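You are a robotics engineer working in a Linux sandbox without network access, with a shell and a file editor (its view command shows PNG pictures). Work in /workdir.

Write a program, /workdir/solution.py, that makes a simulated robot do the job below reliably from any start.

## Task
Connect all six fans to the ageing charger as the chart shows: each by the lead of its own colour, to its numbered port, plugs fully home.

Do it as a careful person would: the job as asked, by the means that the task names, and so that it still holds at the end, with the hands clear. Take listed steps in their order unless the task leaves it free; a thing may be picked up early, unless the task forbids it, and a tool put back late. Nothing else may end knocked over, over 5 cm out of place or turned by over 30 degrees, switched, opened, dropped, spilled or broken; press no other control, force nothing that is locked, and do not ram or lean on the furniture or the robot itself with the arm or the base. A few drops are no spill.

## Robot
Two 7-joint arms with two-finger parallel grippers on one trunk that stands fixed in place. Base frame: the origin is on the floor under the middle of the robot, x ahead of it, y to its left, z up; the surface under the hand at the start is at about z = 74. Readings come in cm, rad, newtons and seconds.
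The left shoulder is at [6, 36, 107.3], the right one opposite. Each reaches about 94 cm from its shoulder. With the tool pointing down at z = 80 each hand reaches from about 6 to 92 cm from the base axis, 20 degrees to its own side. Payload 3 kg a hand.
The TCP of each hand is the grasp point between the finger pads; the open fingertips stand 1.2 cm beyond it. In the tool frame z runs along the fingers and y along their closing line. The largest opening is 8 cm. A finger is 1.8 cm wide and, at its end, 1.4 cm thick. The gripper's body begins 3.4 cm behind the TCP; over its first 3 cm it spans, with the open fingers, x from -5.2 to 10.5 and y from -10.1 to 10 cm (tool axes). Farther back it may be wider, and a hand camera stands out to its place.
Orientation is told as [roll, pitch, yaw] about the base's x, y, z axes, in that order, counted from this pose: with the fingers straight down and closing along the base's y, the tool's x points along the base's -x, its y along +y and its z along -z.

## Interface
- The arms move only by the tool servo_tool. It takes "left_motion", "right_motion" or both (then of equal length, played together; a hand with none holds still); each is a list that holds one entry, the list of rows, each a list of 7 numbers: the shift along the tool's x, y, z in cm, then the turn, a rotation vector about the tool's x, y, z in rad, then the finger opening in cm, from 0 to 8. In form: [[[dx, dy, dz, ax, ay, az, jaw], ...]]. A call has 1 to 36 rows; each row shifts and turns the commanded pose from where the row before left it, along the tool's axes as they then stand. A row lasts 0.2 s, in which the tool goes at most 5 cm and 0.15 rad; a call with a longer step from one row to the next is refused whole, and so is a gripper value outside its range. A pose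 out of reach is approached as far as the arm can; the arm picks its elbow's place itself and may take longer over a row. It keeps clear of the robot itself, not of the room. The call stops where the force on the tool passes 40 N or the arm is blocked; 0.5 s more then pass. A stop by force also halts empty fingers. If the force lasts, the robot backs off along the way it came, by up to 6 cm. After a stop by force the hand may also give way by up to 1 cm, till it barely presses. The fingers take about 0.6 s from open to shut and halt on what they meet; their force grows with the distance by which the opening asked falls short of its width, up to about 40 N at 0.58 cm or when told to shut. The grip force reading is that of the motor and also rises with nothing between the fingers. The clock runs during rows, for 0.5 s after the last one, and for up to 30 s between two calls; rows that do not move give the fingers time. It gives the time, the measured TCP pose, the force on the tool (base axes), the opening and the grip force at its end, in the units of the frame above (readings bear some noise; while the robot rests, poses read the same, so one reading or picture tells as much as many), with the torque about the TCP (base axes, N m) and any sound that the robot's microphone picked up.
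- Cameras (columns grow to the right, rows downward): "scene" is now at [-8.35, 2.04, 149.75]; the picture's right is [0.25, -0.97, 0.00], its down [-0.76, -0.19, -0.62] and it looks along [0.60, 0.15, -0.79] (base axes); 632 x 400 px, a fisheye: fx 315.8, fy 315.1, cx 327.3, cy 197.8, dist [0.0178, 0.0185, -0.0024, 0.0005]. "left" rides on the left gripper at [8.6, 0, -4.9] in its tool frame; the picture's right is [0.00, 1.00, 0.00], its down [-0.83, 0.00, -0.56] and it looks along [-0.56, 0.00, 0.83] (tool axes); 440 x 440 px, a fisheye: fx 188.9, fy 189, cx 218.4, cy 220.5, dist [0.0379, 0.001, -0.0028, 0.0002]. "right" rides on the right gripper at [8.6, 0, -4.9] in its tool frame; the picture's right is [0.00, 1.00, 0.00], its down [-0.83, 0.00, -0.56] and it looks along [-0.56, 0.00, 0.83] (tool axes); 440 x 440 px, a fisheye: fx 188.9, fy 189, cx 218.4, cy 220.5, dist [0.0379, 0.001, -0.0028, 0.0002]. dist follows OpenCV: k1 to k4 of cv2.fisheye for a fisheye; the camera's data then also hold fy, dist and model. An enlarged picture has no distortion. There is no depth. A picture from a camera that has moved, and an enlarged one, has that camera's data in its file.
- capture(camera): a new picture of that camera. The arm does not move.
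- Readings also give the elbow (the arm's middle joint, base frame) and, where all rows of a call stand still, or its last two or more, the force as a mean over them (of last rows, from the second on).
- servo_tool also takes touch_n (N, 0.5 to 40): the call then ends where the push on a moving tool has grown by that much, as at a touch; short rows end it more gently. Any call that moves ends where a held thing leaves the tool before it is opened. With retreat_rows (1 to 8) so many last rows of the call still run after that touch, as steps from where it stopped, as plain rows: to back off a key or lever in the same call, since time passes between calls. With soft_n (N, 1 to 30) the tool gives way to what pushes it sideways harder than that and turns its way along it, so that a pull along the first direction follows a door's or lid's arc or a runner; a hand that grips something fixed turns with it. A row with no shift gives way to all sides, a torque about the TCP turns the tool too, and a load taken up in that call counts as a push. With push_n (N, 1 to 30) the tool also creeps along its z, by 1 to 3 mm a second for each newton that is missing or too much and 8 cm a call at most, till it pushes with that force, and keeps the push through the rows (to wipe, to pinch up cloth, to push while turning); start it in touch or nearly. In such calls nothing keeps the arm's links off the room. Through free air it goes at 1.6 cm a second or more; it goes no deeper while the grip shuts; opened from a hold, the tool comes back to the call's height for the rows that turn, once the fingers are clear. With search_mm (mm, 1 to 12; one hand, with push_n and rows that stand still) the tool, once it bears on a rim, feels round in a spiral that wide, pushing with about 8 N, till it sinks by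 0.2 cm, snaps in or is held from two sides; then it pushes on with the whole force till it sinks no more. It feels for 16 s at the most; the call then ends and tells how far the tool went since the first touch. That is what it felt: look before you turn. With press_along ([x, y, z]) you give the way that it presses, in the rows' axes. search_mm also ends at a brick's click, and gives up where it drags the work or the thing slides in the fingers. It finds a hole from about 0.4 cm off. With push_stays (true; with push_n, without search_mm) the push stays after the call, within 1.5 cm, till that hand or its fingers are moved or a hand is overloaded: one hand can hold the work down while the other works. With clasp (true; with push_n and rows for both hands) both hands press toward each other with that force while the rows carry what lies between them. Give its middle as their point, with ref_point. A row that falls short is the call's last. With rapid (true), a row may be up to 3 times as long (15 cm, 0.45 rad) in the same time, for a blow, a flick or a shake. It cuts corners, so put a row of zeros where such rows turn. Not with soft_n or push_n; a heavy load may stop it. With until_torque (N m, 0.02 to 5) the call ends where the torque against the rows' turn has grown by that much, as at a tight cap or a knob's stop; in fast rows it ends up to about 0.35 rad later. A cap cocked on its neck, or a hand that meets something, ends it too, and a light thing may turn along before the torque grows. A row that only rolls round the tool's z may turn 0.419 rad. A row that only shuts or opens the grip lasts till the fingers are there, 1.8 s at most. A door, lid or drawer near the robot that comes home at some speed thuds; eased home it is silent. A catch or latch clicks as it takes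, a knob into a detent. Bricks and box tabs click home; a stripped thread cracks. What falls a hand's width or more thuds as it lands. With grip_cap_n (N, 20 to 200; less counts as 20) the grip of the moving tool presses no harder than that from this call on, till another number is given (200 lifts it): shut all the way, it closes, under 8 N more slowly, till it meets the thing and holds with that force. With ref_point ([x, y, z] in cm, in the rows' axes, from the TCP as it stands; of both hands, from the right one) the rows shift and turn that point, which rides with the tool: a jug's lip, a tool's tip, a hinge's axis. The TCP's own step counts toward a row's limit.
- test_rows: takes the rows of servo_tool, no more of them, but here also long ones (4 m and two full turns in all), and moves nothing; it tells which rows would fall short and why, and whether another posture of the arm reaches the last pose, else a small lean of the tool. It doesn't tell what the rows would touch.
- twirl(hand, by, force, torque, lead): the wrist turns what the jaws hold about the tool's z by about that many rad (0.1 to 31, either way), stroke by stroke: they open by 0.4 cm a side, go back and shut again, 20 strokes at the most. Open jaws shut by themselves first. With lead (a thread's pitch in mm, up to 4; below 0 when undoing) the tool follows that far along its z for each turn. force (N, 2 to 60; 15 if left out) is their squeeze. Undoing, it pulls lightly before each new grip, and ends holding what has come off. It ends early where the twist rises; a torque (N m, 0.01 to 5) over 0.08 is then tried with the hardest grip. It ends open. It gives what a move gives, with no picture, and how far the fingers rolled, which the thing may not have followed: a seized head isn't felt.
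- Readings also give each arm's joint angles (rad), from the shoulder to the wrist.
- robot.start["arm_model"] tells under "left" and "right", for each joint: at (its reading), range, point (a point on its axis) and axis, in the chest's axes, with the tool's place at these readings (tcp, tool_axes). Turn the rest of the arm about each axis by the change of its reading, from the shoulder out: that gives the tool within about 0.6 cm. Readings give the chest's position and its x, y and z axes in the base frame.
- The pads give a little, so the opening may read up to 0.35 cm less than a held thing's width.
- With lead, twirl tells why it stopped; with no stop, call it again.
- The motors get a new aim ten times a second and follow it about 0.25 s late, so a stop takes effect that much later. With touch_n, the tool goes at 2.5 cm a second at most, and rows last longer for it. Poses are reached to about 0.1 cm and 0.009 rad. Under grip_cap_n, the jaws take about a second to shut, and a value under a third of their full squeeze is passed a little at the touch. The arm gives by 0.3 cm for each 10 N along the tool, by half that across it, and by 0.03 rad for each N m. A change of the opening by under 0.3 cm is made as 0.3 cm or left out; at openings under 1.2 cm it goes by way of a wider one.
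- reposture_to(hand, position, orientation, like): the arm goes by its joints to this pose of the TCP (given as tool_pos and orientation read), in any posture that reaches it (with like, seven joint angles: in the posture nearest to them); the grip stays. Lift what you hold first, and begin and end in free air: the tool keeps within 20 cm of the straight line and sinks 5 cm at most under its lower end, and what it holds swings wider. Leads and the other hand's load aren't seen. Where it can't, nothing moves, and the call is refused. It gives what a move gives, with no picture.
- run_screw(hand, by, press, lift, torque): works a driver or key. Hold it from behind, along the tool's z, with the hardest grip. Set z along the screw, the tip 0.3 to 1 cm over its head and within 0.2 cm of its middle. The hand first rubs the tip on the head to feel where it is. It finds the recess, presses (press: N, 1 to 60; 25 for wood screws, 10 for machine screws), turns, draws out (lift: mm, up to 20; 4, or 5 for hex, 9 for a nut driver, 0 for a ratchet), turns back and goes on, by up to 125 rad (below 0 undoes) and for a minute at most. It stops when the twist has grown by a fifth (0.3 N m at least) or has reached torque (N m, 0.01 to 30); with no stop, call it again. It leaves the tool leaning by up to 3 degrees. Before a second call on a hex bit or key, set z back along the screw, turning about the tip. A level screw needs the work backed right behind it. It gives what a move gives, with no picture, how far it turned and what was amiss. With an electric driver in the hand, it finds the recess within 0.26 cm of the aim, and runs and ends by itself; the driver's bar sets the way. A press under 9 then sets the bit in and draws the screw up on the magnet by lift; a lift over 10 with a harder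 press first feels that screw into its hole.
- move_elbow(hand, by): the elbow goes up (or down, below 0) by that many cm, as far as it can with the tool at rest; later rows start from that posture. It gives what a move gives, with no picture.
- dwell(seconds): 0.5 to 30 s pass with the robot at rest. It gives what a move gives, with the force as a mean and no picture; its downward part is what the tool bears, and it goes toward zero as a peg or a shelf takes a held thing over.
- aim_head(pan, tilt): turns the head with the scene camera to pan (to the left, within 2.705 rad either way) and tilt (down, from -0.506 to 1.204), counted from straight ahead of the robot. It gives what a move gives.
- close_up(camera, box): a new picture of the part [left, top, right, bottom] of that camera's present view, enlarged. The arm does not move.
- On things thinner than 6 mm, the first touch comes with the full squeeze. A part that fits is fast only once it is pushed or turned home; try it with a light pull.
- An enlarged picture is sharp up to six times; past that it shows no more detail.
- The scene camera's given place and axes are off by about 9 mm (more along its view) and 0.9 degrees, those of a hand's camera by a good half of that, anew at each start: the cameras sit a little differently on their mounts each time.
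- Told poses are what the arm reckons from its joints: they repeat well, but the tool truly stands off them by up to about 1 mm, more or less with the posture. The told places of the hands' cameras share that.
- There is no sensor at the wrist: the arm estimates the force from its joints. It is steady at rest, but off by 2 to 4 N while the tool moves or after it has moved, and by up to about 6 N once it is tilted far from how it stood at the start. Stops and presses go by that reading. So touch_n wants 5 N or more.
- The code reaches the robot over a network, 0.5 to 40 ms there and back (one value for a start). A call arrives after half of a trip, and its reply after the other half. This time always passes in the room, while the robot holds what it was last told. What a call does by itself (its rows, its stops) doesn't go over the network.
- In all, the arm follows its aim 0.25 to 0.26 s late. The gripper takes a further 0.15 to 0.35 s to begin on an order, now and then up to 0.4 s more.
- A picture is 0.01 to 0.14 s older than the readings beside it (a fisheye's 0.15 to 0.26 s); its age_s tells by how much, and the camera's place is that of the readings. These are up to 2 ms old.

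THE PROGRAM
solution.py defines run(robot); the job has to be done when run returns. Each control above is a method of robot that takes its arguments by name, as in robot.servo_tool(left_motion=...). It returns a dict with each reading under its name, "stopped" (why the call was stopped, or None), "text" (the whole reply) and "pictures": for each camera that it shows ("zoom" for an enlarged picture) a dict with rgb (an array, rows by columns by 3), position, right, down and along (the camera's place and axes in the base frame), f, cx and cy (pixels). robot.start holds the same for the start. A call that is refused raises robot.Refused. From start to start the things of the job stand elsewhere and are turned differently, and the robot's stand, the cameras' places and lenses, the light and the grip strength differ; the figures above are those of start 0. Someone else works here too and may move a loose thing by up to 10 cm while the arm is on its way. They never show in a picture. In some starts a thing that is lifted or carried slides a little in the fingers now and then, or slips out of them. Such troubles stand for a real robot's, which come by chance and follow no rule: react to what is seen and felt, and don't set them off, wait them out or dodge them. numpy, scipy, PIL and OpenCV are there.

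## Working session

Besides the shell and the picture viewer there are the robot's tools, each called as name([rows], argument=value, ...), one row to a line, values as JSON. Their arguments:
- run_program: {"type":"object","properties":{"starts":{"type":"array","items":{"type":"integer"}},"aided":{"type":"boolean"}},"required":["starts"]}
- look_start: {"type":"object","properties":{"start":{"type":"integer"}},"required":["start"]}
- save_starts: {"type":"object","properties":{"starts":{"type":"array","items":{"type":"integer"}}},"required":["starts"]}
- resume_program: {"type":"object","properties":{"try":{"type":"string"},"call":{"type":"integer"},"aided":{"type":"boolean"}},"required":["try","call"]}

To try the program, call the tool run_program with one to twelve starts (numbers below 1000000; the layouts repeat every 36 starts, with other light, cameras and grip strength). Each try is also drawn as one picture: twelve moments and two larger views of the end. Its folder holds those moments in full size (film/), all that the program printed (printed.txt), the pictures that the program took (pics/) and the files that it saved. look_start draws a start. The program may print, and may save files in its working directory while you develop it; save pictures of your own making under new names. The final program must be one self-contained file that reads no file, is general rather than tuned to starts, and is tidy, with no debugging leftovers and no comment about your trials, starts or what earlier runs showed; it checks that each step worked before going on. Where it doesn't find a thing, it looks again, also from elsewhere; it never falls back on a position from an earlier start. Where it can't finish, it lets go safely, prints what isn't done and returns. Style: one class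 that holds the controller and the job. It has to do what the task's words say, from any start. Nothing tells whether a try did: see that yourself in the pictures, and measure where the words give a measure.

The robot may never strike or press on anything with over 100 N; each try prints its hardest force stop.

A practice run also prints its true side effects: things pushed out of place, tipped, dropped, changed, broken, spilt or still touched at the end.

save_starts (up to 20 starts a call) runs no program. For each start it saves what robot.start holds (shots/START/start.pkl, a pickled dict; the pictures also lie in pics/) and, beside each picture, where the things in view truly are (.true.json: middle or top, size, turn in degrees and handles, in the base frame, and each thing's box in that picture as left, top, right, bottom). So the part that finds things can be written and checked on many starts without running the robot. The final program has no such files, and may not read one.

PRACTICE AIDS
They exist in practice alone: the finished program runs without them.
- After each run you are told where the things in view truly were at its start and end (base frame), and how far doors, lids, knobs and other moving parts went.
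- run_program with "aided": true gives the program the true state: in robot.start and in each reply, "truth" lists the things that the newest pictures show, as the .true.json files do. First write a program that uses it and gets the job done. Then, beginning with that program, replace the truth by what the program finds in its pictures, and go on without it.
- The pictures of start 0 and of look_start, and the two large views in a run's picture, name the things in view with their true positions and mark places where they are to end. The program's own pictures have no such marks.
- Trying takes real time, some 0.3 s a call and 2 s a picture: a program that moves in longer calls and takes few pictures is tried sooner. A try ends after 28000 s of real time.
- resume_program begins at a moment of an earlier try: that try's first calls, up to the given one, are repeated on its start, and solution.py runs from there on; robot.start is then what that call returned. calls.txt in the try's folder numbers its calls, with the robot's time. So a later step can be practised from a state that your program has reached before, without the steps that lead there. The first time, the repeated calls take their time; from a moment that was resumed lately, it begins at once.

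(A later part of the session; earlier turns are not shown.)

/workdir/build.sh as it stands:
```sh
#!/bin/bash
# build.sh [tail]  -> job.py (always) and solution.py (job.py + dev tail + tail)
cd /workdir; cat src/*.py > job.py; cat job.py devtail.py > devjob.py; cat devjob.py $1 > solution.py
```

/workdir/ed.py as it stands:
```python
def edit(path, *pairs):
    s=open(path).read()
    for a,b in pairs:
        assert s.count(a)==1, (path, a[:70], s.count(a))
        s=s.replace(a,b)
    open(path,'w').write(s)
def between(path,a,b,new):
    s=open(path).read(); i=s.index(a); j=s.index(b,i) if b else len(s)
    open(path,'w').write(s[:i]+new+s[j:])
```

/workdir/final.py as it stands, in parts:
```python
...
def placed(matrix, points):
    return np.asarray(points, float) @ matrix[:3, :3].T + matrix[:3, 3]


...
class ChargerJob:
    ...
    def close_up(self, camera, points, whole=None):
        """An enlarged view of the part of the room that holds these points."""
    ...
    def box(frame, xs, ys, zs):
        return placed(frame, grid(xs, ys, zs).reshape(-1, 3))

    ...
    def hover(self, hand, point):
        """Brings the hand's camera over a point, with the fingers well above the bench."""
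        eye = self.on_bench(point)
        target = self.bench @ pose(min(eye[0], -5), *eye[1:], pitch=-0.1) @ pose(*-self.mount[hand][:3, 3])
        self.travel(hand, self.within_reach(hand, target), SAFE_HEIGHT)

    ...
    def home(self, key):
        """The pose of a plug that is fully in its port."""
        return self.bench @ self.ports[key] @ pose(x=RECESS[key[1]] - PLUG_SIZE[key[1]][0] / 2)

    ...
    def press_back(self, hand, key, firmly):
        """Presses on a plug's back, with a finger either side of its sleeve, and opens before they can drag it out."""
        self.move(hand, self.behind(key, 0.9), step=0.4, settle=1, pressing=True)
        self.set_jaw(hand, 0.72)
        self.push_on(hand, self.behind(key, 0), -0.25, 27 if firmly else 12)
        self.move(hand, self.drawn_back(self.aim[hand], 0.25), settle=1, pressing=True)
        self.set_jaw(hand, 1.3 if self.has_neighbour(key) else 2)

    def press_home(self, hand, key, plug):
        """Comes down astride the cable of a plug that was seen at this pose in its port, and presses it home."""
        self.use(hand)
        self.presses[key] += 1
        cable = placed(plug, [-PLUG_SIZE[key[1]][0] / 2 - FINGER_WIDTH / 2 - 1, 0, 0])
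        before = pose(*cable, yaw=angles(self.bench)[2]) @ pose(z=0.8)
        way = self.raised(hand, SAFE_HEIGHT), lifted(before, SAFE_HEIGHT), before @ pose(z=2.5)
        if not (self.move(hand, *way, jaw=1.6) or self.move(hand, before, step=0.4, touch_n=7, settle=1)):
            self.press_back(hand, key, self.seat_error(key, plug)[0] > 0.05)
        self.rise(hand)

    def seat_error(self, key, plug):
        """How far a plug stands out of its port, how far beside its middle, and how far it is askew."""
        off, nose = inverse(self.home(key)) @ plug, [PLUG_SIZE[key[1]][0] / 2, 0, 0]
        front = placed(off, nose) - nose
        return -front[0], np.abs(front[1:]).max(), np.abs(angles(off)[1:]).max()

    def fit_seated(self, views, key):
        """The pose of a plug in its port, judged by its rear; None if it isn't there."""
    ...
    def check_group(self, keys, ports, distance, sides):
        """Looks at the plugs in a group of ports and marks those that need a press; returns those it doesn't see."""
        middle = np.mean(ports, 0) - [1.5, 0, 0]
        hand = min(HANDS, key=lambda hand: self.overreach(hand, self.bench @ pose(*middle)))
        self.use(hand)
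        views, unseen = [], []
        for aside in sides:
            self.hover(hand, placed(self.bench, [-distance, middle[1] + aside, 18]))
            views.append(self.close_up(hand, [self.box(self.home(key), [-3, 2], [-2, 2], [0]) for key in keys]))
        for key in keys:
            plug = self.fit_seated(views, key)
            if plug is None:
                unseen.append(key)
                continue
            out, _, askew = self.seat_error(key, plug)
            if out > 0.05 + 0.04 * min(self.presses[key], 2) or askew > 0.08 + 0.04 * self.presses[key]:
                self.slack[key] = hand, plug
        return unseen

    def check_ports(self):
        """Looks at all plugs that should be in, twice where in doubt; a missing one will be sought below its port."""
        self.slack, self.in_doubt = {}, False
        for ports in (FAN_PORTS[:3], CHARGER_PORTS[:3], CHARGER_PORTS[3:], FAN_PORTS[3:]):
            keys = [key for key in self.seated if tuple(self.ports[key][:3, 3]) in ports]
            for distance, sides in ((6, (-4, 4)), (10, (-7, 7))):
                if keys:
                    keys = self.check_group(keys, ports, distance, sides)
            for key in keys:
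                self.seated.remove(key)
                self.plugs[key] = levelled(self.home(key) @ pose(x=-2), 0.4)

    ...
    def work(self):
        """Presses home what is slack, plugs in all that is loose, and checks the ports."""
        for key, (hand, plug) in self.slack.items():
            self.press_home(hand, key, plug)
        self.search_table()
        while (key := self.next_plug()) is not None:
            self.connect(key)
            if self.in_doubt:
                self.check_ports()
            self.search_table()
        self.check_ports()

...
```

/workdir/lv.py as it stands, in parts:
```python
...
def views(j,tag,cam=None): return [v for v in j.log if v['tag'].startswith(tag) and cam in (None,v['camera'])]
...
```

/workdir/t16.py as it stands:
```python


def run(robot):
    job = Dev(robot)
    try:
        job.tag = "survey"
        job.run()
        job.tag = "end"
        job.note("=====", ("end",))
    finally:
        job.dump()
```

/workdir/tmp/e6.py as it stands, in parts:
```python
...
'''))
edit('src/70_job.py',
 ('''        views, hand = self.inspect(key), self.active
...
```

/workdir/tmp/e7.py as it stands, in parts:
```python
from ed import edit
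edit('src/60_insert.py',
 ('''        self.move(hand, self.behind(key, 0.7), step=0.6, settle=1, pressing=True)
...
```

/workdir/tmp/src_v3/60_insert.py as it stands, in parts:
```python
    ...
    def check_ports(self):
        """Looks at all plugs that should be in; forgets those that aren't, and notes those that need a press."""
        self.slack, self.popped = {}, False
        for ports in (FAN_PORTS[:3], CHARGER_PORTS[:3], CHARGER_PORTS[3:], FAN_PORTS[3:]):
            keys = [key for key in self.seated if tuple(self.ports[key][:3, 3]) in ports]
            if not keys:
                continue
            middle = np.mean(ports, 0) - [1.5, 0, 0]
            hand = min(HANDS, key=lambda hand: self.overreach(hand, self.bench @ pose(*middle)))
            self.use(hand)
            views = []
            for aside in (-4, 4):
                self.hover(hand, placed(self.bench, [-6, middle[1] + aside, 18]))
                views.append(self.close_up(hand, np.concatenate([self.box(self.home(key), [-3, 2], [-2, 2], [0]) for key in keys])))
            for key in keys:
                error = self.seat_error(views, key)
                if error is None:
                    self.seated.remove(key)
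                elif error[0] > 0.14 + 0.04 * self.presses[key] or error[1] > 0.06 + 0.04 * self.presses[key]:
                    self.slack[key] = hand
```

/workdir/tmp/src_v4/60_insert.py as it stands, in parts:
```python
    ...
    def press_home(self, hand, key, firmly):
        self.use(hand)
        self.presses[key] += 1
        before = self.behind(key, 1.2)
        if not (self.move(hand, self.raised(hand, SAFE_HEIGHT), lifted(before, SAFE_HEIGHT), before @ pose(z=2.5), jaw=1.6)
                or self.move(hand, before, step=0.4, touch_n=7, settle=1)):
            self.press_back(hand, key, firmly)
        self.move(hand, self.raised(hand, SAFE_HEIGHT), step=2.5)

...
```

View /workdir/tmp/m.png

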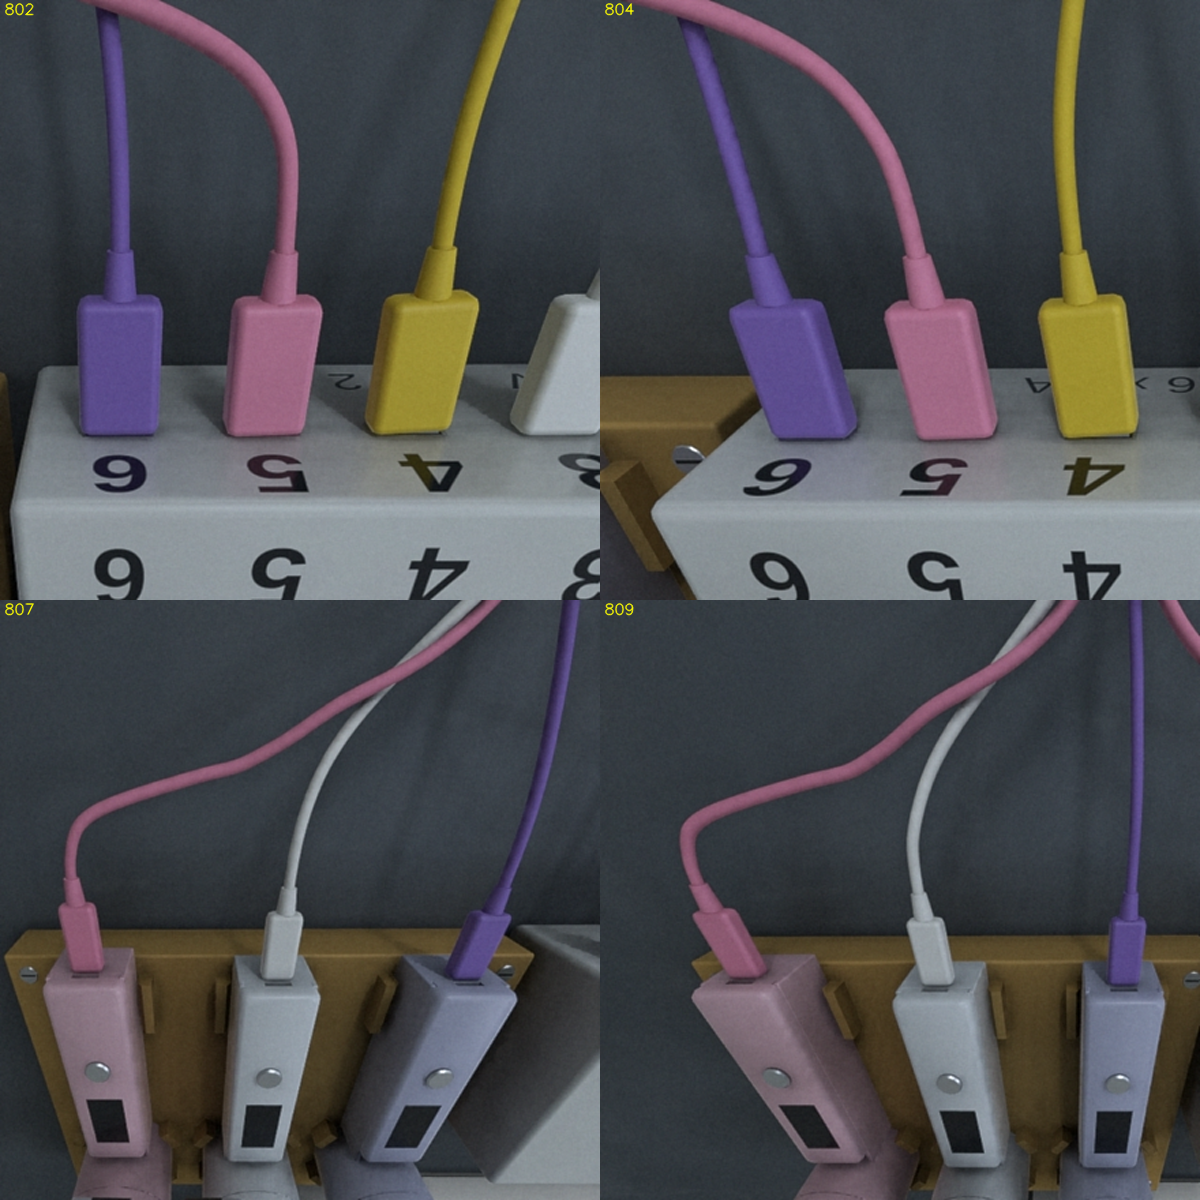

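```bash
cd /workdir; cat > tmp/e9.py <<'E'
from ed import edit, between
between('src/60_insert.py', '''        views, unseen = [], []
''', '    def check_ports(', '''        views = []
        for aside in sides:
            self.hover(hand, placed(self.bench, [-distance, middle[1] + aside, 18]))
            views.append(self.close_up(hand, [self.box(self.home(key), [-3, 2], [-2, 2], [0]) for key in keys]))
        seen = {key: plug for key in keys if (plug := self.fit_seated(views, key)) is not None}
        deepest = np.clip(min((self.seat_error(*item)[0] for item in seen.items()), default=0), -0.08, -0.02)
        for key, plug in seen.items():
            out, _, askew = self.seat_error(key, plug)
            if out - deepest > 0.065 + 0.04 * min(self.presses[key], 3) or askew > 0.06 + 0.04 * self.presses[key]:
                self.slack[key] = hand, plug, out - deepest > 0.09
        return [key for key in keys if key not in seen]

''')
edit('src/60_insert.py',
 ('def press_home(self, hand, key, plug):', 'def press_home(self, key, hand, plug, firmly):'),
 ('self.press_back(hand, key, self.seat_error(key, plug)[0] > 0.05)', 'self.press_back(hand, key, firmly)'),
 ('''"""Looks at the plugs in a group of ports and marks those that need a press; returns those it doesn't see."""''',
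  '''"""Marks the plugs of a group that stand askew or prouder than the deepest; returns those it doesn't see."""'''))
edit('src/70_job.py',
 ('''        for key, (hand, plug) in self.slack.items():
            self.press_home(hand, key, plug)
''', '''        for key, fault in self.slack.items():
            self.press_home(key, *fault)
'''))
E
PYTHONPATH=$PYTHONPATH:. python3 tmp/e9.py && python3 mkfinal.py; grep -n "slack" src/*.py devtail.py | cut -c1-170; sed -n '/def press_back/,/def check_ports/p' final.py
```

```text
const MORPH_CLOSE
const TCP
const INTER_AREA
const INTER_LINEAR
const TM_CCORR
1509 lines; longest 120 ; over 130: 0
src/10_arms.py:28:        self.slack = {}
src/50_grasp.py:309:        slack if that should be dragged along.
src/60_insert.py:176:                self.slack[key] = hand, plug, out - deepest > 0.09
src/60_insert.py:181:        self.slack, self.in_doubt = {}, False
src/70_job.py:97:        return [key for key in itertools.product(COLOURS, ENDS) if key not in self.seated or key in self.slack]
src/70_job.py:100:        """Presses home what is slack, plugs in all that is loose, and checks the ports."""
src/70_job.py:101:        for key, fault in self.slack.items():
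    def press_back(self, hand, key, firmly):
        """Presses on a plug's back, with a finger either side of its sleeve, and opens before they can drag it out."""
        self.move(hand, self.behind(key, 0.9), step=0.4, settle=1, pressing=True)
        self.set_jaw(hand, 0.72)
        self.push_on(hand, self.behind(key, 0), -0.25, 27 if firmly else 12)
        self.move(hand, self.drawn_back(self.aim[hand], 0.25), settle=1, pressing=True)
        self.set_jaw(hand, 1.3 if self.has_neighbour(key) else 2)

    def press_home(self, key, hand, plug, firmly):
        """Comes down astride the cable of a plug that was seen at this pose in its port, and presses it home."""
        self.use(hand)
        self.presses[key] += 1
        cable = placed(plug, [-PLUG_SIZE[key[1]][0] / 2 - FINGER_WIDTH / 2 - 1, 0, 0])
        before = pose(*cable, yaw=angles(self.bench)[2]) @ pose(z=0.8)
        way = self.raised(hand, SAFE_HEIGHT), lifted(before, SAFE_HEIGHT), before @ pose(z=2.5)
        if not (self.move(hand, *way, jaw=1.6) or self.move(hand, before, step=0.4, touch_n=7, settle=1)):
            self.press_back(hand, key, firmly)
        self.rise(hand)

    def seat_error(self, key, plug):
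        """How far a plug stands out of its port, how far beside its middle, and how far it is askew."""
        off, nose = inverse(self.home(key)) @ plug, [PLUG_SIZE[key[1]][0] / 2, 0, 0]
        front = placed(off, nose) - nose
        return -front[0], np.abs(front[1:]).max(), np.abs(angles(off)[1:]).max()

    def fit_seated(self, views, key):
        """The pose of a plug in its port, judged by its rear; None if it isn't there."""
        home = self.home(key)
        likes = [self.likeness(view, home, key) for view in views]
        if any(like is None for like in likes):
            return None
        for out in (0, 0.55):
            plug, share = self.fit_plug(views, likes, home @ pose(x=-out), key[1], [0.3, 0.1, 0.1, 0.05, 0.1, 0.1],
                                        lambda points: placed(inverse(home), points)[:, 0] > 0.3)
            if share > 0.5 and self.seat_error(key, plug)[1] < 0.5:
                return plug
        return None

    def check_group(self, keys, ports, distance, sides):
        """Marks the plugs of a group that stand askew or prouder than the deepest; returns those it doesn't see."""
        middle = np.mean(ports, 0) - [1.5, 0, 0]
        hand = min(HANDS, key=lambda hand: self.overreach(hand, self.bench @ pose(*middle)))
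        self.use(hand)
        views = []
        for aside in sides:
            self.hover(hand, placed(self.bench, [-distance, middle[1] + aside, 18]))
            views.append(self.close_up(hand, [self.box(self.home(key), [-3, 2], [-2, 2], [0]) for key in keys]))
        seen = {key: plug for key in keys if (plug := self.fit_seated(views, key)) is not None}
        deepest = np.clip(min((self.seat_error(*item)[0] for item in seen.items()), default=0), -0.08, -0.02)
        for key, plug in seen.items():
            out, _, askew = self.seat_error(key, plug)
            if out - deepest > 0.065 + 0.04 * min(self.presses[key], 3) or askew > 0.06 + 0.04 * self.presses[key]:
                self.slack[key] = hand, plug, out - deepest > 0.09
        return [key for key in keys if key not in seen]

    def check_ports(self):
```

```bash
cd /workdir; cp final.py tmp/final_v16.py; rm -rf tmp/src_v16; cp -r src tmp/src_v16; ./build.sh t16.py; python3 -c "import ast;ast.parse(open('solution.py').read())"; cat brief.py | head -40
```

```text
# brief.py run : one line per attempt
import sys,re,glob
ALL='-a' in sys.argv
def show(cur):
    t=' '.join(cur)
    if t and (ALL or re.search(r'FAIL|\+|lay|\[|seat|NOMOUTH|down',t) or not t.endswith('ok')): print(t)
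for run in [a for a in sys.argv[1:] if a!='-a']:
    if '_' not in run: run=sorted(glob.glob(f'runs/*_start{run}'))[-1][5:]
    print('##',run); cur=[]
    def num(t): return [float(x) for x in re.findall(r"-?\d+\.\d*(?:e-?\d+)?",t)]
    def f(t,idx,d=2):
        v=num(t); return ' '.join(f"{v[i]:.{d}f}" for i in idx if i<len(v))
    for l in open(f'runs/{run}/notes.txt'):
        w=l.split()
        if len(w)<3 or not w[1].startswith('#'): continue
        k=w[2]; rest=' '.join(w[3:]).replace('np.float64','').replace('np.','')
        if k=='=====':
            show(cur)
            cur=[w[1],re.sub(r"[(),'\d.]",'',rest).strip().replace('narrow','N').replace('wide','W')]
        elif k=='inspect': cur.append(f"{w[5][0].upper()} s{f(rest,[0])} @{f(rest,[1,2,3],1)} rpy {f(rest,[4,5,6],1)}")
        elif k=='grip': cur.append(f"| g {f(rest,[0,1,2],1)}{'' if 'True' in rest else ' INDIRECT'}"+(f" skew{f(rest,[6],1)}" if len(num(rest))>6 and abs(num(rest)[6])>.1 else ''))
        elif k=='entry': cur+=[] if rest=='None' else [f"entry {f(rest,[0,1],1)}"]
        elif k=='down': cur+=[f"down {f(rest,[3,4,5])}"] if max(abs(x) for x in num(rest)[3:])>0.12 else []
        elif k=='took': cur.append(f"w{f(rest,[0])}")
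        elif k=='held': cur.append(f"| h s{f(rest,[0])} {f(rest,[2,4])} rpy {f(rest,[5,6,7])}")
        elif k=='mouth': cur+=['NOMOUTH'] if rest=='None' else []
        elif k=='push': cur.append((f"{f(rest,[2])}{' snap' if 'snap' in rest else ''}]" if cur[-1].startswith('[press') and not cur[-1].endswith(']') else f"| p {f(rest,[0,2])} {f(rest,[1],0)}N "+('ok' if 'snap' in rest else 'FAIL')))
        elif k=='pressing': cur.append(f"[press {w[3][2:5]}{w[4][1]}")
        elif k=='step': pass
        elif k=='pads': cur+=[f'[PADS {f(rest,[0,1])}]'] if max(num(rest)[:2])>0.03 else []
        elif k=='unhook': cur+=[f'unhook{f(rest,[0],1)}'] if abs(num(rest)[0])>0.1 else []
        elif k=='press': cur.append(f"[press {w[3][2:5]}{w[4][1]} {f(rest,[0])}{' snap' if 'snap' in rest else ''}]")
        elif k=='harder': cur.append('+')
        elif k=='anchor': cur.append(f"anchor {f(rest,[0,1,2],0)}{' tangled' if 'True' in rest else ''}")
        elif k=='lay': cur.append(f"| lay {f(rest,[0,1,3],1)}")
        elif k=='seat':
            v=num(rest)
            if v[0]<0.7 or abs(v[1])>0.14 or max(abs(v[5]),abs(v[6]))>0.125: cur.append(f"\n     {w[1]} seat {w[3][2:-2]} {w[4][1]} s{f(rest,[0,1,2,3,5,6])}")
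        elif k in('calibrate','fans'): pass
        else: cur.append(f"[{w[1]} {k} {rest[:70]}]".replace('stopped stopped in','stop'))
```

run_program(starts=[2964,3001,3038,3075,3112,3149,3186,3223,3260,3297,3334,3371])

```text
start 2964: the program ran to its end; ended at 770 s after 583 calls; force stops 0; side effects: none; picture: runs/085_start2964/film.png
truly, at the start (base frame, cm): blue charge lead middle [42.9, 23.6, 74.3]; blue wide plug middle [56.9, 25.1, 74.4], turned -75.0 degrees; blue narrow plug middle [55.4, 29.1, 74.4], turned -81.0 degrees; yellow charge lead middle [44.1, 23.3, 74.2]; yellow wide plug middle [54.8, 14.1, 74.4], turned -121.0 degrees; yellow narrow plug middle [56.7, 17.7, 74.4], turned -122.0 degrees; green charge lead middle [46.0, 4.9, 74.2]; green wide plug middle [60.0, 4.5, 74.4], turned -83.0 degrees; green narrow plug middle [59.5, 8.5, 74.4], turned -83.0 degrees; purple charge lead middle [49.8, -7.7, 74.2]; purple wide plug middle [63.2, -4.2, 74.4], turned -83.0 degrees; purple narrow plug middle [63.6, -8.2, 74.4], turned -83.0 degrees; white charge lead middle [48.0, -22.5, 74.3]; white wide plug middle [59.4, -14.5, 74.4], turned -68.0 degrees; white narrow plug middle [61.0, -17.8, 74.4], turned -69.0 degrees; pink charge lead middle [46.6, -20.9, 74.3]
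truly, at the end (base frame, cm): blue charge lead middle [54.7, 18.6, 75.9]; blue wide plug middle [66.7, 6.5, 77.9], turned -90.0 degrees; blue narrow plug middle [66.9, 30.5, 79.0], turned -90.0 degrees; yellow charge lead middle [54.6, 11.7, 76.0]; yellow wide plug middle [66.7, 0.5, 78.0], turned -90.0 degrees; yellow narrow plug middle [66.9, 23.4, 79.0], turned -89.0 degrees; green charge lead middle [54.1, 10.0, 75.6]; green wide plug middle [66.7, 9.5, 78.0], turned -91.0 degrees; green narrow plug middle [66.9, 16.4, 79.0], turned -90.0 degrees; purple charge lead middle [53.6, -10.5, 75.6]; purple wide plug middle [66.7, -5.5, 77.9], turned -90.0 degrees; purple narrow plug middle [66.9, -12.4, 79.0], turned -90.0 degrees; white charge lead middle [55.6, -10.6, 76.1]; white wide plug middle [66.7, 3.5, 78.0], turned -90.0 degrees; white narrow plug middle [66.9, -19.4, 79.0], turned -91.0 degrees; pink charge lead middle [54.9, -14.0, 76.0]
All six fans are connected as the chart shows.

start 3001: the program ran to its end; ended at 623 s after 491 calls; force stops 0; side effects: none; picture: runs/085_start3001/film.png
truly, at the start (base frame, cm): blue charge lead middle [58.4, 37.6, 74.2]; blue wide plug middle [69.7, 29.4, 74.4], turned -118.0 degrees; blue narrow plug middle [71.5, 32.9, 74.4], turned -118.0 degrees; yellow charge lead middle [51.6, 15.9, 74.2]; yellow wide plug middle [65.6, 16.0, 74.4], turned -81.0 degrees; yellow narrow plug middle [64.9, 19.9, 74.4], turned -81.0 degrees; green charge lead middle [57.4, 10.0, 74.2]; green wide plug middle [69.4, 7.8, 74.4], turned -120.0 degrees; green narrow plug middle [71.4, 11.3, 74.4], turned -120.0 degrees; purple charge lead middle [54.1, -4.9, 74.2]; purple wide plug middle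 [67.7, -2.0, 74.4], turned -86.0 degrees; purple narrow plug middle [67.9, -6.0, 74.4], turned -86.0 degrees; white charge lead middle [54.1, -18.2, 74.4]; white wide plug middle [66.6, -11.7, 74.4], turned -69.0 degrees; white narrow plug middle [67.5, -15.6, 74.4], turned -72.0 degrees; pink charge lead middle [51.1, -19.0, 74.2]
truly, at the end (base frame, cm): blue charge lead middle [64.6, 18.9, 76.1]; blue wide plug middle [76.8, 6.5, 78.0], turned -90.0 degrees; blue narrow plug middle [76.9, 30.5, 79.0], turned -90.0 degrees; yellow charge lead middle [64.6, 12.0, 76.0]; yellow wide plug middle [76.7, 0.4, 78.0], turned -88.0 degrees; yellow narrow plug middle [76.9, 23.5, 79.0], turned -90.0 degrees; green charge lead middle [63.6, 12.4, 75.7]; green wide plug middle [76.7, 9.6, 78.0], turned -93.0 degrees; green narrow plug middle [76.9, 16.5, 79.0], turned -90.0 degrees; purple charge lead middle [63.5, -9.1, 75.7]; purple wide plug middle [76.7, -5.6, 78.0], turned -88.0 degrees; purple narrow plug middle [76.9, -12.4, 78.9], turned -90.0 degrees; white charge lead middle [64.7, -9.0, 75.9]; white wide plug middle [76.7, 3.4, 78.0], turned -88.0 degrees; white narrow plug middle [76.9, -19.5, 79.0], turned -90.0 degrees; pink charge lead middle [67.9, -17.0, 76.8]
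All six fans are connected as the chart shows.

start 3038: the program ran to its end; ended at 642 s after 507 calls; force stops 0; side effects: none; picture: runs/085_start3038/film.png
truly, at the start (base frame, cm): blue charge lead middle [43.3, 11.6, 74.2]; blue wide plug middle [57.0, 8.7, 74.4], turned -94.0 degrees; blue narrow plug middle [57.2, 12.7, 74.4], turned -94.0 degrees; yellow charge lead middle [46.1, -1.3, 74.2]; yellow wide plug middle [59.9, 0.5, 74.4], turned -75.0 degrees; yellow narrow plug middle [58.8, 4.4, 74.4], turned -74.0 degrees; green charge lead middle [48.3, -8.2, 74.3]; green wide plug middle [61.6, -12.1, 74.4], turned -98.0 degrees; green narrow plug middle [62.1, -8.1, 74.4], turned -98.0 degrees; purple charge lead middle [46.5, -20.0, 74.2]; purple wide plug middle [60.3, -18.1, 74.4], turned -91.0 degrees; purple narrow plug middle [60.3, -22.1, 74.4], turned -91.0 degrees; white charge lead middle [44.5, -30.5, 74.3]; white wide plug middle [57.7, -26.0, 74.4], turned -83.0 degrees; white narrow plug middle [58.3, -29.7, 74.4], turned -78.0 degrees; pink charge lead middle [51.1, -29.5, 74.3]
truly, at the end (base frame, cm): blue charge lead middle [54.6, 2.4, 76.2]; blue wide plug middle [66.7, -8.4, 78.0], turned -93.0 degrees; blue narrow plug middle [66.9, 15.5, 79.0], turned -90.0 degrees; yellow charge lead middle [54.7, -1.7, 76.3]; yellow wide plug middle [66.7, -14.5, 78.0], turned -92.0 degrees; yellow narrow plug middle [66.9, 8.4, 79.0], turned -90.0 degrees; green charge lead middle [53.4, -1.6, 75.8]; green wide plug middle [66.7, -5.5, 78.0], turned -90.0 degrees; green narrow plug middle [66.9, 1.5, 79.0], turned -90.0 degrees; purple charge lead middle [54.0, -21.0, 75.7]; purple wide plug middle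 [66.8, -20.5, 78.0], turned -90.0 degrees; purple narrow plug middle [66.9, -27.5, 78.9], turned -90.0 degrees; white charge lead middle [55.2, -22.1, 75.7]; white wide plug middle [66.7, -11.4, 78.0], turned -93.0 degrees; white narrow plug middle [66.8, -34.6, 79.0], turned -90.0 degrees; pink charge lead middle [54.7, -29.8, 76.1]
All six fans are connected as the chart shows.

start 3075: the program ran to its end; ended at 1552 s after 1110 calls; force stops 0; side effects: none; picture: runs/085_start3075/film.png
truly, at the start (base frame, cm): blue charge lead middle [49.4, 20.1, 74.2]; blue wide plug middle [62.7, 16.5, 74.4], turned -96.0 degrees; blue narrow plug middle [63.4, 20.4, 74.4], turned -95.0 degrees; yellow charge lead middle [55.4, 18.0, 74.3]; yellow wide plug middle [68.2, 12.2, 74.4], turned -105.0 degrees; yellow narrow plug middle [69.0, 16.1, 74.4], turned -105.0 degrees; green charge lead middle [57.3, 9.2, 74.2]; green wide plug middle [70.4, 4.4, 74.4], turned -102.0 degrees; green narrow plug middle [71.2, 8.3, 74.4], turned -102.0 degrees; purple charge lead middle [52.9, -1.9, 74.2]; purple wide plug middle [66.9, -1.4, 74.4], turned -96.0 degrees; purple narrow plug middle [66.4, -5.4, 74.4], turned -96.0 degrees; white charge lead middle [55.2, -23.2, 74.2]; white wide plug middle [68.6, -19.4, 74.4], turned -83.0 degrees; white narrow plug middle [69.1, -23.4, 74.4], turned -83.0 degrees; pink charge lead middle [57.8, -32.2, 74.2]
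truly, at the end (base frame, cm): blue charge lead middle [62.8, 13.0, 76.5]; blue wide plug middle [56.6, 2.6, 74.7], turned -1.0 degrees; blue narrow plug middle [76.9, 25.4, 79.0], turned -87.0 degrees; yellow charge lead middle [66.3, 7.6, 77.4]; yellow wide plug middle [76.8, -4.5, 78.0], turned -90.0 degrees; yellow narrow plug middle [76.9, 18.4, 79.0], turned -88.0 degrees; green charge lead middle [63.5, 7.2, 75.6]; green wide plug middle [76.7, 4.5, 78.0], turned -90.0 degrees; green narrow plug middle [76.9, 11.4, 79.0], turned -89.0 degrees; purple charge lead middle [63.5, -15.1, 75.7]; purple wide plug middle [76.7, -10.6, 78.0], turned -88.0 degrees; purple narrow plug middle [76.9, -17.5, 79.0], turned -90.0 degrees; white charge lead middle [64.5, -13.0, 76.1]; white wide plug middle [76.7, -1.5, 78.0], turned -90.0 degrees; white narrow plug middle [76.9, -24.4, 79.0], turned -90.0 degrees; pink charge lead middle [64.7, -20.0, 76.1]
Not done: the blue lead is not fully home in the charger.

start 3112: the program ran to its end; ended at 838 s after 610 calls; force stops 0; side effects: none; picture: runs/085_start3112/film.png
truly, at the start (base frame, cm): blue charge lead middle [47.5, 18.4, 74.2]; blue wide plug middle [61.3, 16.6, 74.4], turned -89.0 degrees; blue narrow plug middle [61.2, 20.6, 74.4], turned -89.0 degrees; yellow charge lead middle [47.7, -0.3, 74.3]; yellow wide plug middle [61.2, 3.1, 74.4], turned -70.0 degrees; yellow narrow plug middle [59.6, 6.8, 74.4], turned -68.0 degrees; green charge lead middle [46.5, 0.2, 74.3]; green wide plug middle [58.8, -6.3, 74.4], turned -109.0 degrees; green narrow plug middle [60.0, -2.8, 74.4], turned -107.0 degrees; purple charge lead middle [45.0, -12.3, 74.2]; purple wide plug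 middle [58.9, -14.1, 74.4], turned -106.0 degrees; purple narrow plug middle [57.7, -17.9, 74.4], turned -106.0 degrees; white charge lead middle [46.4, -26.0, 74.2]; white wide plug middle [60.1, -23.6, 74.4], turned -88.0 degrees; white narrow plug middle [60.2, -27.6, 74.4], turned -88.0 degrees; pink charge lead middle [48.0, -43.4, 74.2]
truly, at the end (base frame, cm): blue charge lead middle [54.6, 8.7, 76.3]; blue wide plug middle [66.7, -3.5, 78.0], turned -90.0 degrees; blue narrow plug middle [66.9, 20.5, 79.0], turned -90.0 degrees; yellow charge lead middle [54.8, 1.6, 76.1]; yellow wide plug middle [66.7, -9.6, 78.1], turned -88.0 degrees; yellow narrow plug middle [66.9, 13.5, 79.0], turned -90.0 degrees; green charge lead middle [53.8, 1.9, 75.9]; green wide plug middle [66.7, -0.5, 78.0], turned -90.0 degrees; green narrow plug middle [66.9, 6.5, 79.0], turned -90.0 degrees; purple charge lead middle [53.5, -19.8, 75.8]; purple wide plug middle [66.8, -15.5, 78.0], turned -90.0 degrees; purple narrow plug middle [66.9, -22.5, 79.0], turned -90.0 degrees; white charge lead middle [54.5, -18.1, 76.1]; white wide plug middle [66.8, -6.5, 78.0], turned -90.0 degrees; white narrow plug middle [66.9, -29.5, 79.0], turned -90.0 degrees; pink charge lead middle [54.7, -24.5, 76.2]
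All six fans are connected as the chart shows.

start 3149: the program ran to its end; ended at 680 s after 517 calls; force stops 0; side effects: none; picture: runs/085_start3149/film.png
truly, at the start (base frame, cm): blue charge lead middle [37.3, 18.9, 74.1]; blue wide plug middle [50.7, 22.6, 74.4], turned -66.0 degrees; blue narrow plug middle [49.1, 26.3, 74.4], turned -66.0 degrees; yellow charge lead middle [46.6, 16.9, 74.2]; yellow wide plug middle [60.3, 19.8, 74.4], turned -70.0 degrees; yellow narrow plug middle [58.9, 23.5, 74.4], turned -70.0 degrees; green charge lead middle [48.9, 7.4, 74.2]; green wide plug middle [62.0, 2.6, 74.4], turned -102.0 degrees; green narrow plug middle [62.8, 6.6, 74.4], turned -102.0 degrees; purple charge lead middle [48.8, -7.0, 74.2]; purple wide plug middle [61.9, -2.1, 74.4], turned -78.0 degrees; purple narrow plug middle [62.7, -6.0, 74.4], turned -80.0 degrees; white charge lead middle [49.1, -5.9, 74.3]; white wide plug middle [61.1, -12.8, 74.4], turned -125.0 degrees; white narrow plug middle [58.8, -16.0, 74.4], turned -125.0 degrees; pink charge lead middle [45.0, -19.5, 74.2]
truly, at the end (base frame, cm): blue charge lead middle [54.6, 18.4, 75.9]; blue wide plug middle [66.7, 6.5, 78.0], turned -91.0 degrees; blue narrow plug middle [66.9, 30.5, 79.0], turned -90.0 degrees; yellow charge lead middle [54.9, 12.8, 76.5]; yellow wide plug middle [66.7, 0.5, 78.0], turned -90.0 degrees; yellow narrow plug middle [66.9, 23.5, 79.0], turned -90.0 degrees; green charge lead middle [53.5, 11.6, 76.0]; green wide plug middle [66.7, 9.5, 78.0], turned -90.0 degrees; green narrow plug middle [66.9, 16.5, 79.0], turned -90.0 degrees; purple charge lead middle [53.8, -8.5, 75.6]; purple wide plug middle [66.7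, -5.5, 77.9], turned -90.0 degrees; purple narrow plug middle [66.9, -12.5, 79.0], turned -90.0 degrees; white charge lead middle [56.1, -10.7, 76.3]; white wide plug middle [66.7, 3.5, 78.0], turned -90.0 degrees; white narrow plug middle [66.9, -19.5, 79.0], turned -90.0 degrees; pink charge lead middle [54.7, -14.7, 76.2]
All six fans are connected as the chart shows.

start 3186: the program ran to its end; ended at 622 s after 476 calls; force stops 0; side effects: none; picture: runs/085_start3186/film.png
truly, at the start (base frame, cm): blue charge lead middle [44.5, 35.9, 74.2]; blue wide plug middle [54.9, 26.5, 74.4], turned -118.0 degrees; blue narrow plug middle [57.3, 30.5, 74.4], turned -122.0 degrees; yellow charge lead middle [49.0, 27.8, 74.3]; yellow wide plug middle [61.4, 21.7, 74.4], turned -110.0 degrees; yellow narrow plug middle [62.7, 25.4, 74.4], turned -109.0 degrees; green charge lead middle [48.7, 6.9, 74.2]; green wide plug middle [62.4, 9.5, 74.4], turned -71.0 degrees; green narrow plug middle [61.0, 13.2, 74.4], turned -71.0 degrees; purple charge lead middle [48.3, -5.0, 74.2]; purple wide plug middle [60.9, 1.0, 74.4], turned -74.0 degrees; purple narrow plug middle [62.0, -2.8, 74.4], turned -74.0 degrees; white charge lead middle [44.8, -10.2, 74.2]; white wide plug middle [58.3, -8.7, 74.4], turned -81.0 degrees; white narrow plug middle [58.8, -12.5, 74.4], turned -93.0 degrees; pink charge lead middle [38.2, -22.0, 74.2]
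truly, at the end (base frame, cm): blue charge lead middle [54.7, 22.4, 76.0]; blue wide plug middle [66.7, 11.5, 77.9], turned -90.0 degrees; blue narrow plug middle [66.9, 35.5, 79.0], turned -90.0 degrees; yellow charge lead middle [54.8, 18.3, 76.3]; yellow wide plug middle [66.8, 5.5, 78.0], turned -90.0 degrees; yellow narrow plug middle [66.9, 28.5, 79.0], turned -90.0 degrees; green charge lead middle [53.5, 18.6, 75.7]; green wide plug middle [66.8, 14.5, 78.0], turned -90.0 degrees; green narrow plug middle [66.9, 21.5, 79.0], turned -90.0 degrees; purple charge lead middle [53.6, -2.4, 75.9]; purple wide plug middle [66.7, -0.5, 78.0], turned -89.0 degrees; purple narrow plug middle [66.9, -7.5, 79.0], turned -90.0 degrees; white charge lead middle [54.6, -3.3, 76.0]; white wide plug middle [66.7, 8.6, 78.0], turned -92.0 degrees; white narrow plug middle [66.9, -14.6, 79.0], turned -90.0 degrees; pink charge lead middle [54.7, -9.7, 76.3]
All six fans are connected as the chart shows.

start 3223: the program ran to its end; ended at 1796 s after 1289 calls; force stops 0; side effects: none; picture: runs/085_start3223/film.png
truly, at the start (base frame, cm): blue charge lead middle [45.2, 13.5, 74.2]; blue wide plug middle [58.3, 8.8, 74.4], turned -101.0 degrees; blue narrow plug middle [59.1, 12.8, 74.4], turned -101.0 degrees; yellow charge lead middle [53.4, 13.4, 74.3]; yellow wide plug middle [67.0, 14.2, 74.4], turned -79.0 degrees; yellow narrow plug middle [66.2, 18.2, 74.4], turned -79.0 degrees; green charge lead middle [57.5, -0.3, 74.3]; green wide plug middle [69.7, 6.3, 74.4], turned -54.0 degrees; green narrow plug middle [67.3, 9.5, 74.4], turned -54.0 degrees; purple charge lead middle [52.4, -3.1, 74.3]; purple wide plug middle [66.2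, -5.0, 74.4], turned -106.0 degrees; purple narrow plug middle [65.1, -9.0, 74.4], turned -105.0 degrees; white charge lead middle [48.2, -15.9, 74.3]; white wide plug middle [62.1, -13.0, 74.4], turned -88.0 degrees; white narrow plug middle [61.8, -16.9, 74.4], turned -90.0 degrees; pink charge lead middle [47.8, -19.5, 74.3]
truly, at the end (base frame, cm): blue charge lead middle [60.5, 10.8, 76.2]; blue wide plug middle [71.7, 1.5, 77.9], turned -90.0 degrees; blue narrow plug middle [71.9, 25.4, 79.0], turned -89.0 degrees; yellow charge lead middle [59.4, 7.0, 76.4]; yellow wide plug middle [71.7, -4.6, 78.0], turned -89.0 degrees; yellow narrow plug middle [71.9, 18.4, 79.0], turned -90.0 degrees; green charge lead middle [63.6, 0.4, 76.8]; green wide plug middle [71.7, 4.5, 78.0], turned -91.0 degrees; green narrow plug middle [71.9, 11.5, 78.9], turned -90.0 degrees; purple charge lead middle [61.3, -8.7, 76.4]; purple wide plug middle [71.7, -10.5, 78.0], turned 90.0 degrees; purple narrow plug middle [71.9, -17.4, 79.0], turned 90.0 degrees; white charge lead middle [57.7, -4.0, 75.6]; white wide plug middle [71.7, -1.5, 77.9], turned -90.0 degrees; white narrow plug middle [59.5, -2.5, 74.4], turned -142.0 degrees; pink charge lead middle [60.0, -19.4, 75.5]
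Not done: the white lead is not fully home in its fan.

start 3260: the program ran to its end; ended at 697 s after 543 calls; force stops 0; side effects: none; picture: runs/085_start3260/film.png
truly, at the start (base frame, cm): blue charge lead middle [52.5, 26.3, 74.2]; blue wide plug middle [66.1, 23.0, 74.4], turned -95.0 degrees; blue narrow plug middle [66.4, 26.9, 74.4], turned -95.0 degrees; yellow charge lead middle [54.9, 7.4, 74.2]; yellow wide plug middle [68.7, 9.5, 74.4], turned -69.0 degrees; yellow narrow plug middle [67.3, 13.3, 74.4], turned -68.0 degrees; green charge lead middle [49.4, 0.6, 74.2]; green wide plug middle [63.1, -1.6, 74.4], turned -91.0 degrees; green narrow plug middle [63.1, 2.2, 74.4], turned -87.0 degrees; purple charge lead middle [54.9, -16.4, 74.2]; purple wide plug middle [65.7, -7.7, 74.4], turned -66.0 degrees; purple narrow plug middle [67.7, -11.2, 74.4], turned -62.0 degrees; white charge lead middle [51.7, -13.9, 74.4]; white wide plug middle [65.1, -17.9, 74.5], turned -114.0 degrees; white narrow plug middle [63.2, -21.6, 74.4], turned -112.0 degrees; pink charge lead middle [48.0, -35.0, 74.2]
truly, at the end (base frame, cm): blue charge lead middle [59.7, 13.8, 76.1]; blue wide plug middle [71.8, 1.5, 78.0], turned -90.0 degrees; blue narrow plug middle [71.9, 25.5, 79.0], turned -90.0 degrees; yellow charge lead middle [59.6, 7.4, 76.0]; yellow wide plug middle [71.7, -4.4, 78.0], turned -93.0 degrees; yellow narrow plug middle [71.9, 18.5, 79.0], turned -90.0 degrees; green charge lead middle [58.6, 9.5, 75.8]; green wide plug middle [71.7, 4.5, 78.0], turned -90.0 degrees; green narrow plug middle [71.9, 11.6, 79.0], turned -90.0 degrees; purple charge lead middle [58.9, -17.0, 75.8]; purple wide plug middle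 [71.7, -10.5, 78.0], turned -89.0 degrees; purple narrow plug middle [71.9, -17.5, 79.0], turned -90.0 degrees; white charge lead middle [59.6, -13.0, 75.9]; white wide plug middle [71.7, -1.5, 77.9], turned -91.0 degrees; white narrow plug middle [71.9, -24.5, 79.0], turned -90.0 degrees; pink charge lead middle [59.7, -19.6, 76.2]
All six fans are connected as the chart shows.

start 3297: the program ran to its end; ended at 679 s after 525 calls; force stops 0; side effects: none; picture: runs/085_start3297/film.png
truly, at the start (base frame, cm): blue charge lead middle [54.4, 33.2, 74.2]; blue wide plug middle [67.9, 29.8, 74.4], turned -96.0 degrees; blue narrow plug middle [68.3, 33.8, 74.4], turned -96.0 degrees; yellow charge lead middle [53.3, 14.6, 74.2]; yellow wide plug middle [66.8, 15.6, 74.4], turned -85.0 degrees; yellow narrow plug middle [66.5, 19.6, 74.4], turned -76.0 degrees; green charge lead middle [55.1, 7.4, 74.3]; green wide plug middle [68.2, 2.6, 74.4], turned -102.0 degrees; green narrow plug middle [68.8, 6.6, 74.4], turned -101.0 degrees; purple charge lead middle [53.7, -11.3, 74.2]; purple wide plug middle [65.6, -4.1, 74.4], turned -67.0 degrees; purple narrow plug middle [67.2, -7.8, 74.4], turned -67.0 degrees; white charge lead middle [51.6, -17.0, 74.3]; white wide plug middle [64.8, -13.1, 74.4], turned -79.0 degrees; white narrow plug middle [65.5, -17.0, 74.4], turned -79.0 degrees; pink charge lead middle [44.9, -22.2, 74.2]
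truly, at the end (base frame, cm): blue charge lead middle [59.9, 19.8, 75.8]; blue wide plug middle [71.7, 6.5, 78.0], turned -91.0 degrees; blue narrow plug middle [71.9, 30.6, 79.0], turned -90.0 degrees; yellow charge lead middle [59.6, 12.1, 76.0]; yellow wide plug middle [71.7, 0.4, 78.0], turned -87.0 degrees; yellow narrow plug middle [71.9, 23.5, 79.0], turned -90.0 degrees; green charge lead middle [59.3, 12.3, 75.7]; green wide plug middle [71.7, 9.5, 77.9], turned -90.0 degrees; green narrow plug middle [71.9, 16.5, 79.0], turned -90.0 degrees; purple charge lead middle [58.6, -10.7, 75.7]; purple wide plug middle [71.7, -5.5, 78.0], turned -89.0 degrees; purple narrow plug middle [71.9, -12.5, 79.0], turned -90.0 degrees; white charge lead middle [59.9, -8.6, 76.2]; white wide plug middle [71.8, 3.5, 78.0], turned -90.0 degrees; white narrow plug middle [71.9, -19.5, 79.0], turned -90.0 degrees; pink charge lead middle [59.7, -13.2, 76.3]
All six fans are connected as the chart shows.

start 3334: the program ran to its end; ended at 552 s after 428 calls; force stops 0; side effects: none; picture: runs/085_start3334/film.png
truly, at the start (base frame, cm): blue charge lead middle [54.4, 39.7, 74.2]; blue wide plug middle [63.9, 29.5, 74.4], turned -129.0 degrees; blue narrow plug middle [66.4, 32.6, 74.4], turned -129.0 degrees; yellow charge lead middle [51.7, 16.4, 74.2]; yellow wide plug middle [65.5, 14.2, 74.4], turned -91.0 degrees; yellow narrow plug middle [65.5, 18.2, 74.4], turned -91.0 degrees; green charge lead middle [52.4, 8.7, 74.2]; green wide plug middle [65.3, 3.6, 74.4], turned -103.0 degrees; green narrow plug middle [66.2, 7.5, 74.4], turned -103.0 degrees; purple charge lead middle [53.2, -0.2, 74.2]; purple wide plug middle [67.1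, -1.2, 74.4], turned -103.0 degrees; purple narrow plug middle [66.2, -5.1, 74.4], turned -103.0 degrees; white charge lead middle [51.4, -7.2, 74.2]; white wide plug middle [64.7, -11.4, 74.4], turned -116.0 degrees; white narrow plug middle [62.9, -15.0, 74.4], turned -116.0 degrees; pink charge lead middle [53.5, -31.6, 74.2]
truly, at the end (base frame, cm): blue charge lead middle [59.6, 18.8, 76.2]; blue wide plug middle [71.8, 6.5, 78.0], turned -90.0 degrees; blue narrow plug middle [71.9, 30.5, 79.0], turned -90.0 degrees; yellow charge lead middle [59.6, 12.3, 76.0]; yellow wide plug middle [71.8, 0.5, 78.0], turned -90.0 degrees; yellow narrow plug middle [71.9, 23.4, 79.0], turned -90.0 degrees; green charge lead middle [58.4, 13.2, 75.9]; green wide plug middle [71.7, 9.5, 78.0], turned -92.0 degrees; green narrow plug middle [71.9, 16.4, 79.0], turned -90.0 degrees; purple charge lead middle [58.4, -8.8, 75.8]; purple wide plug middle [71.7, -5.6, 78.0], turned -88.0 degrees; purple narrow plug middle [71.9, -12.5, 79.0], turned -90.0 degrees; white charge lead middle [59.6, -8.2, 76.0]; white wide plug middle [71.7, 3.5, 78.0], turned -90.0 degrees; white narrow plug middle [71.9, -19.5, 79.0], turned -90.0 degrees; pink charge lead middle [59.8, -15.2, 76.1]
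All six fans are connected as the chart shows.

start 3371: the program ran to its end; ended at 675 s after 513 calls; force stops 0; side effects: none; picture: runs/085_start3371/film.png
truly, at the start (base frame, cm): blue charge lead middle [51.0, 36.6, 74.2]; blue wide plug middle [61.2, 27.0, 74.4], turned -125.0 degrees; blue narrow plug middle [63.5, 30.3, 74.4], turned -125.0 degrees; yellow charge lead middle [45.2, 18.9, 74.2]; yellow wide plug middle [56.8, 11.4, 74.4], turned -111.0 degrees; yellow narrow plug middle [58.7, 15.2, 74.4], turned -115.0 degrees; green charge lead middle [55.0, 21.5, 74.2]; green wide plug middle [66.5, 13.6, 74.4], turned -116.0 degrees; green narrow plug middle [68.2, 17.2, 74.4], turned -116.0 degrees; purple charge lead middle [54.7, 11.4, 74.2]; purple wide plug middle [67.2, 7.4, 74.4], turned -124.0 degrees; purple narrow plug middle [66.6, 3.1, 74.4], turned -117.0 degrees; white charge lead middle [54.0, -6.7, 74.2]; white wide plug middle [66.9, -12.0, 74.4], turned -121.0 degrees; white narrow plug middle [64.8, -15.4, 74.4], turned -121.0 degrees; pink charge lead middle [50.3, -22.6, 74.2]
truly, at the end (base frame, cm): blue charge lead middle [59.6, 18.7, 76.1]; blue wide plug middle [71.8, 6.5, 78.0], turned -90.0 degrees; blue narrow plug middle [71.9, 30.4, 79.0], turned -90.0 degrees; yellow charge lead middle [59.8, 10.1, 76.0]; yellow wide plug middle [71.7, 0.5, 78.0], turned -90.0 degrees; yellow narrow plug middle [71.9, 23.5, 79.0], turned -89.0 degrees; green charge lead middle [59.2, 16.6, 75.7]; green wide plug middle [71.7, 9.6, 78.0], turned -92.0 degrees; green narrow plug middle [71.9, 16.6, 79.0], turned -90.0 degrees; purple charge lead middle [59.6, -4.8, 76.0]; purple wide plug middle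 [71.7, -5.5, 78.0], turned -90.0 degrees; purple narrow plug middle [71.9, -12.5, 79.0], turned -90.0 degrees; white charge lead middle [59.6, -8.4, 75.8]; white wide plug middle [71.7, 3.4, 78.0], turned -87.0 degrees; white narrow plug middle [71.9, -19.5, 79.0], turned -90.0 degrees; pink charge lead middle [59.7, -14.7, 76.1]
All six fans are connected as the chart shows.
```

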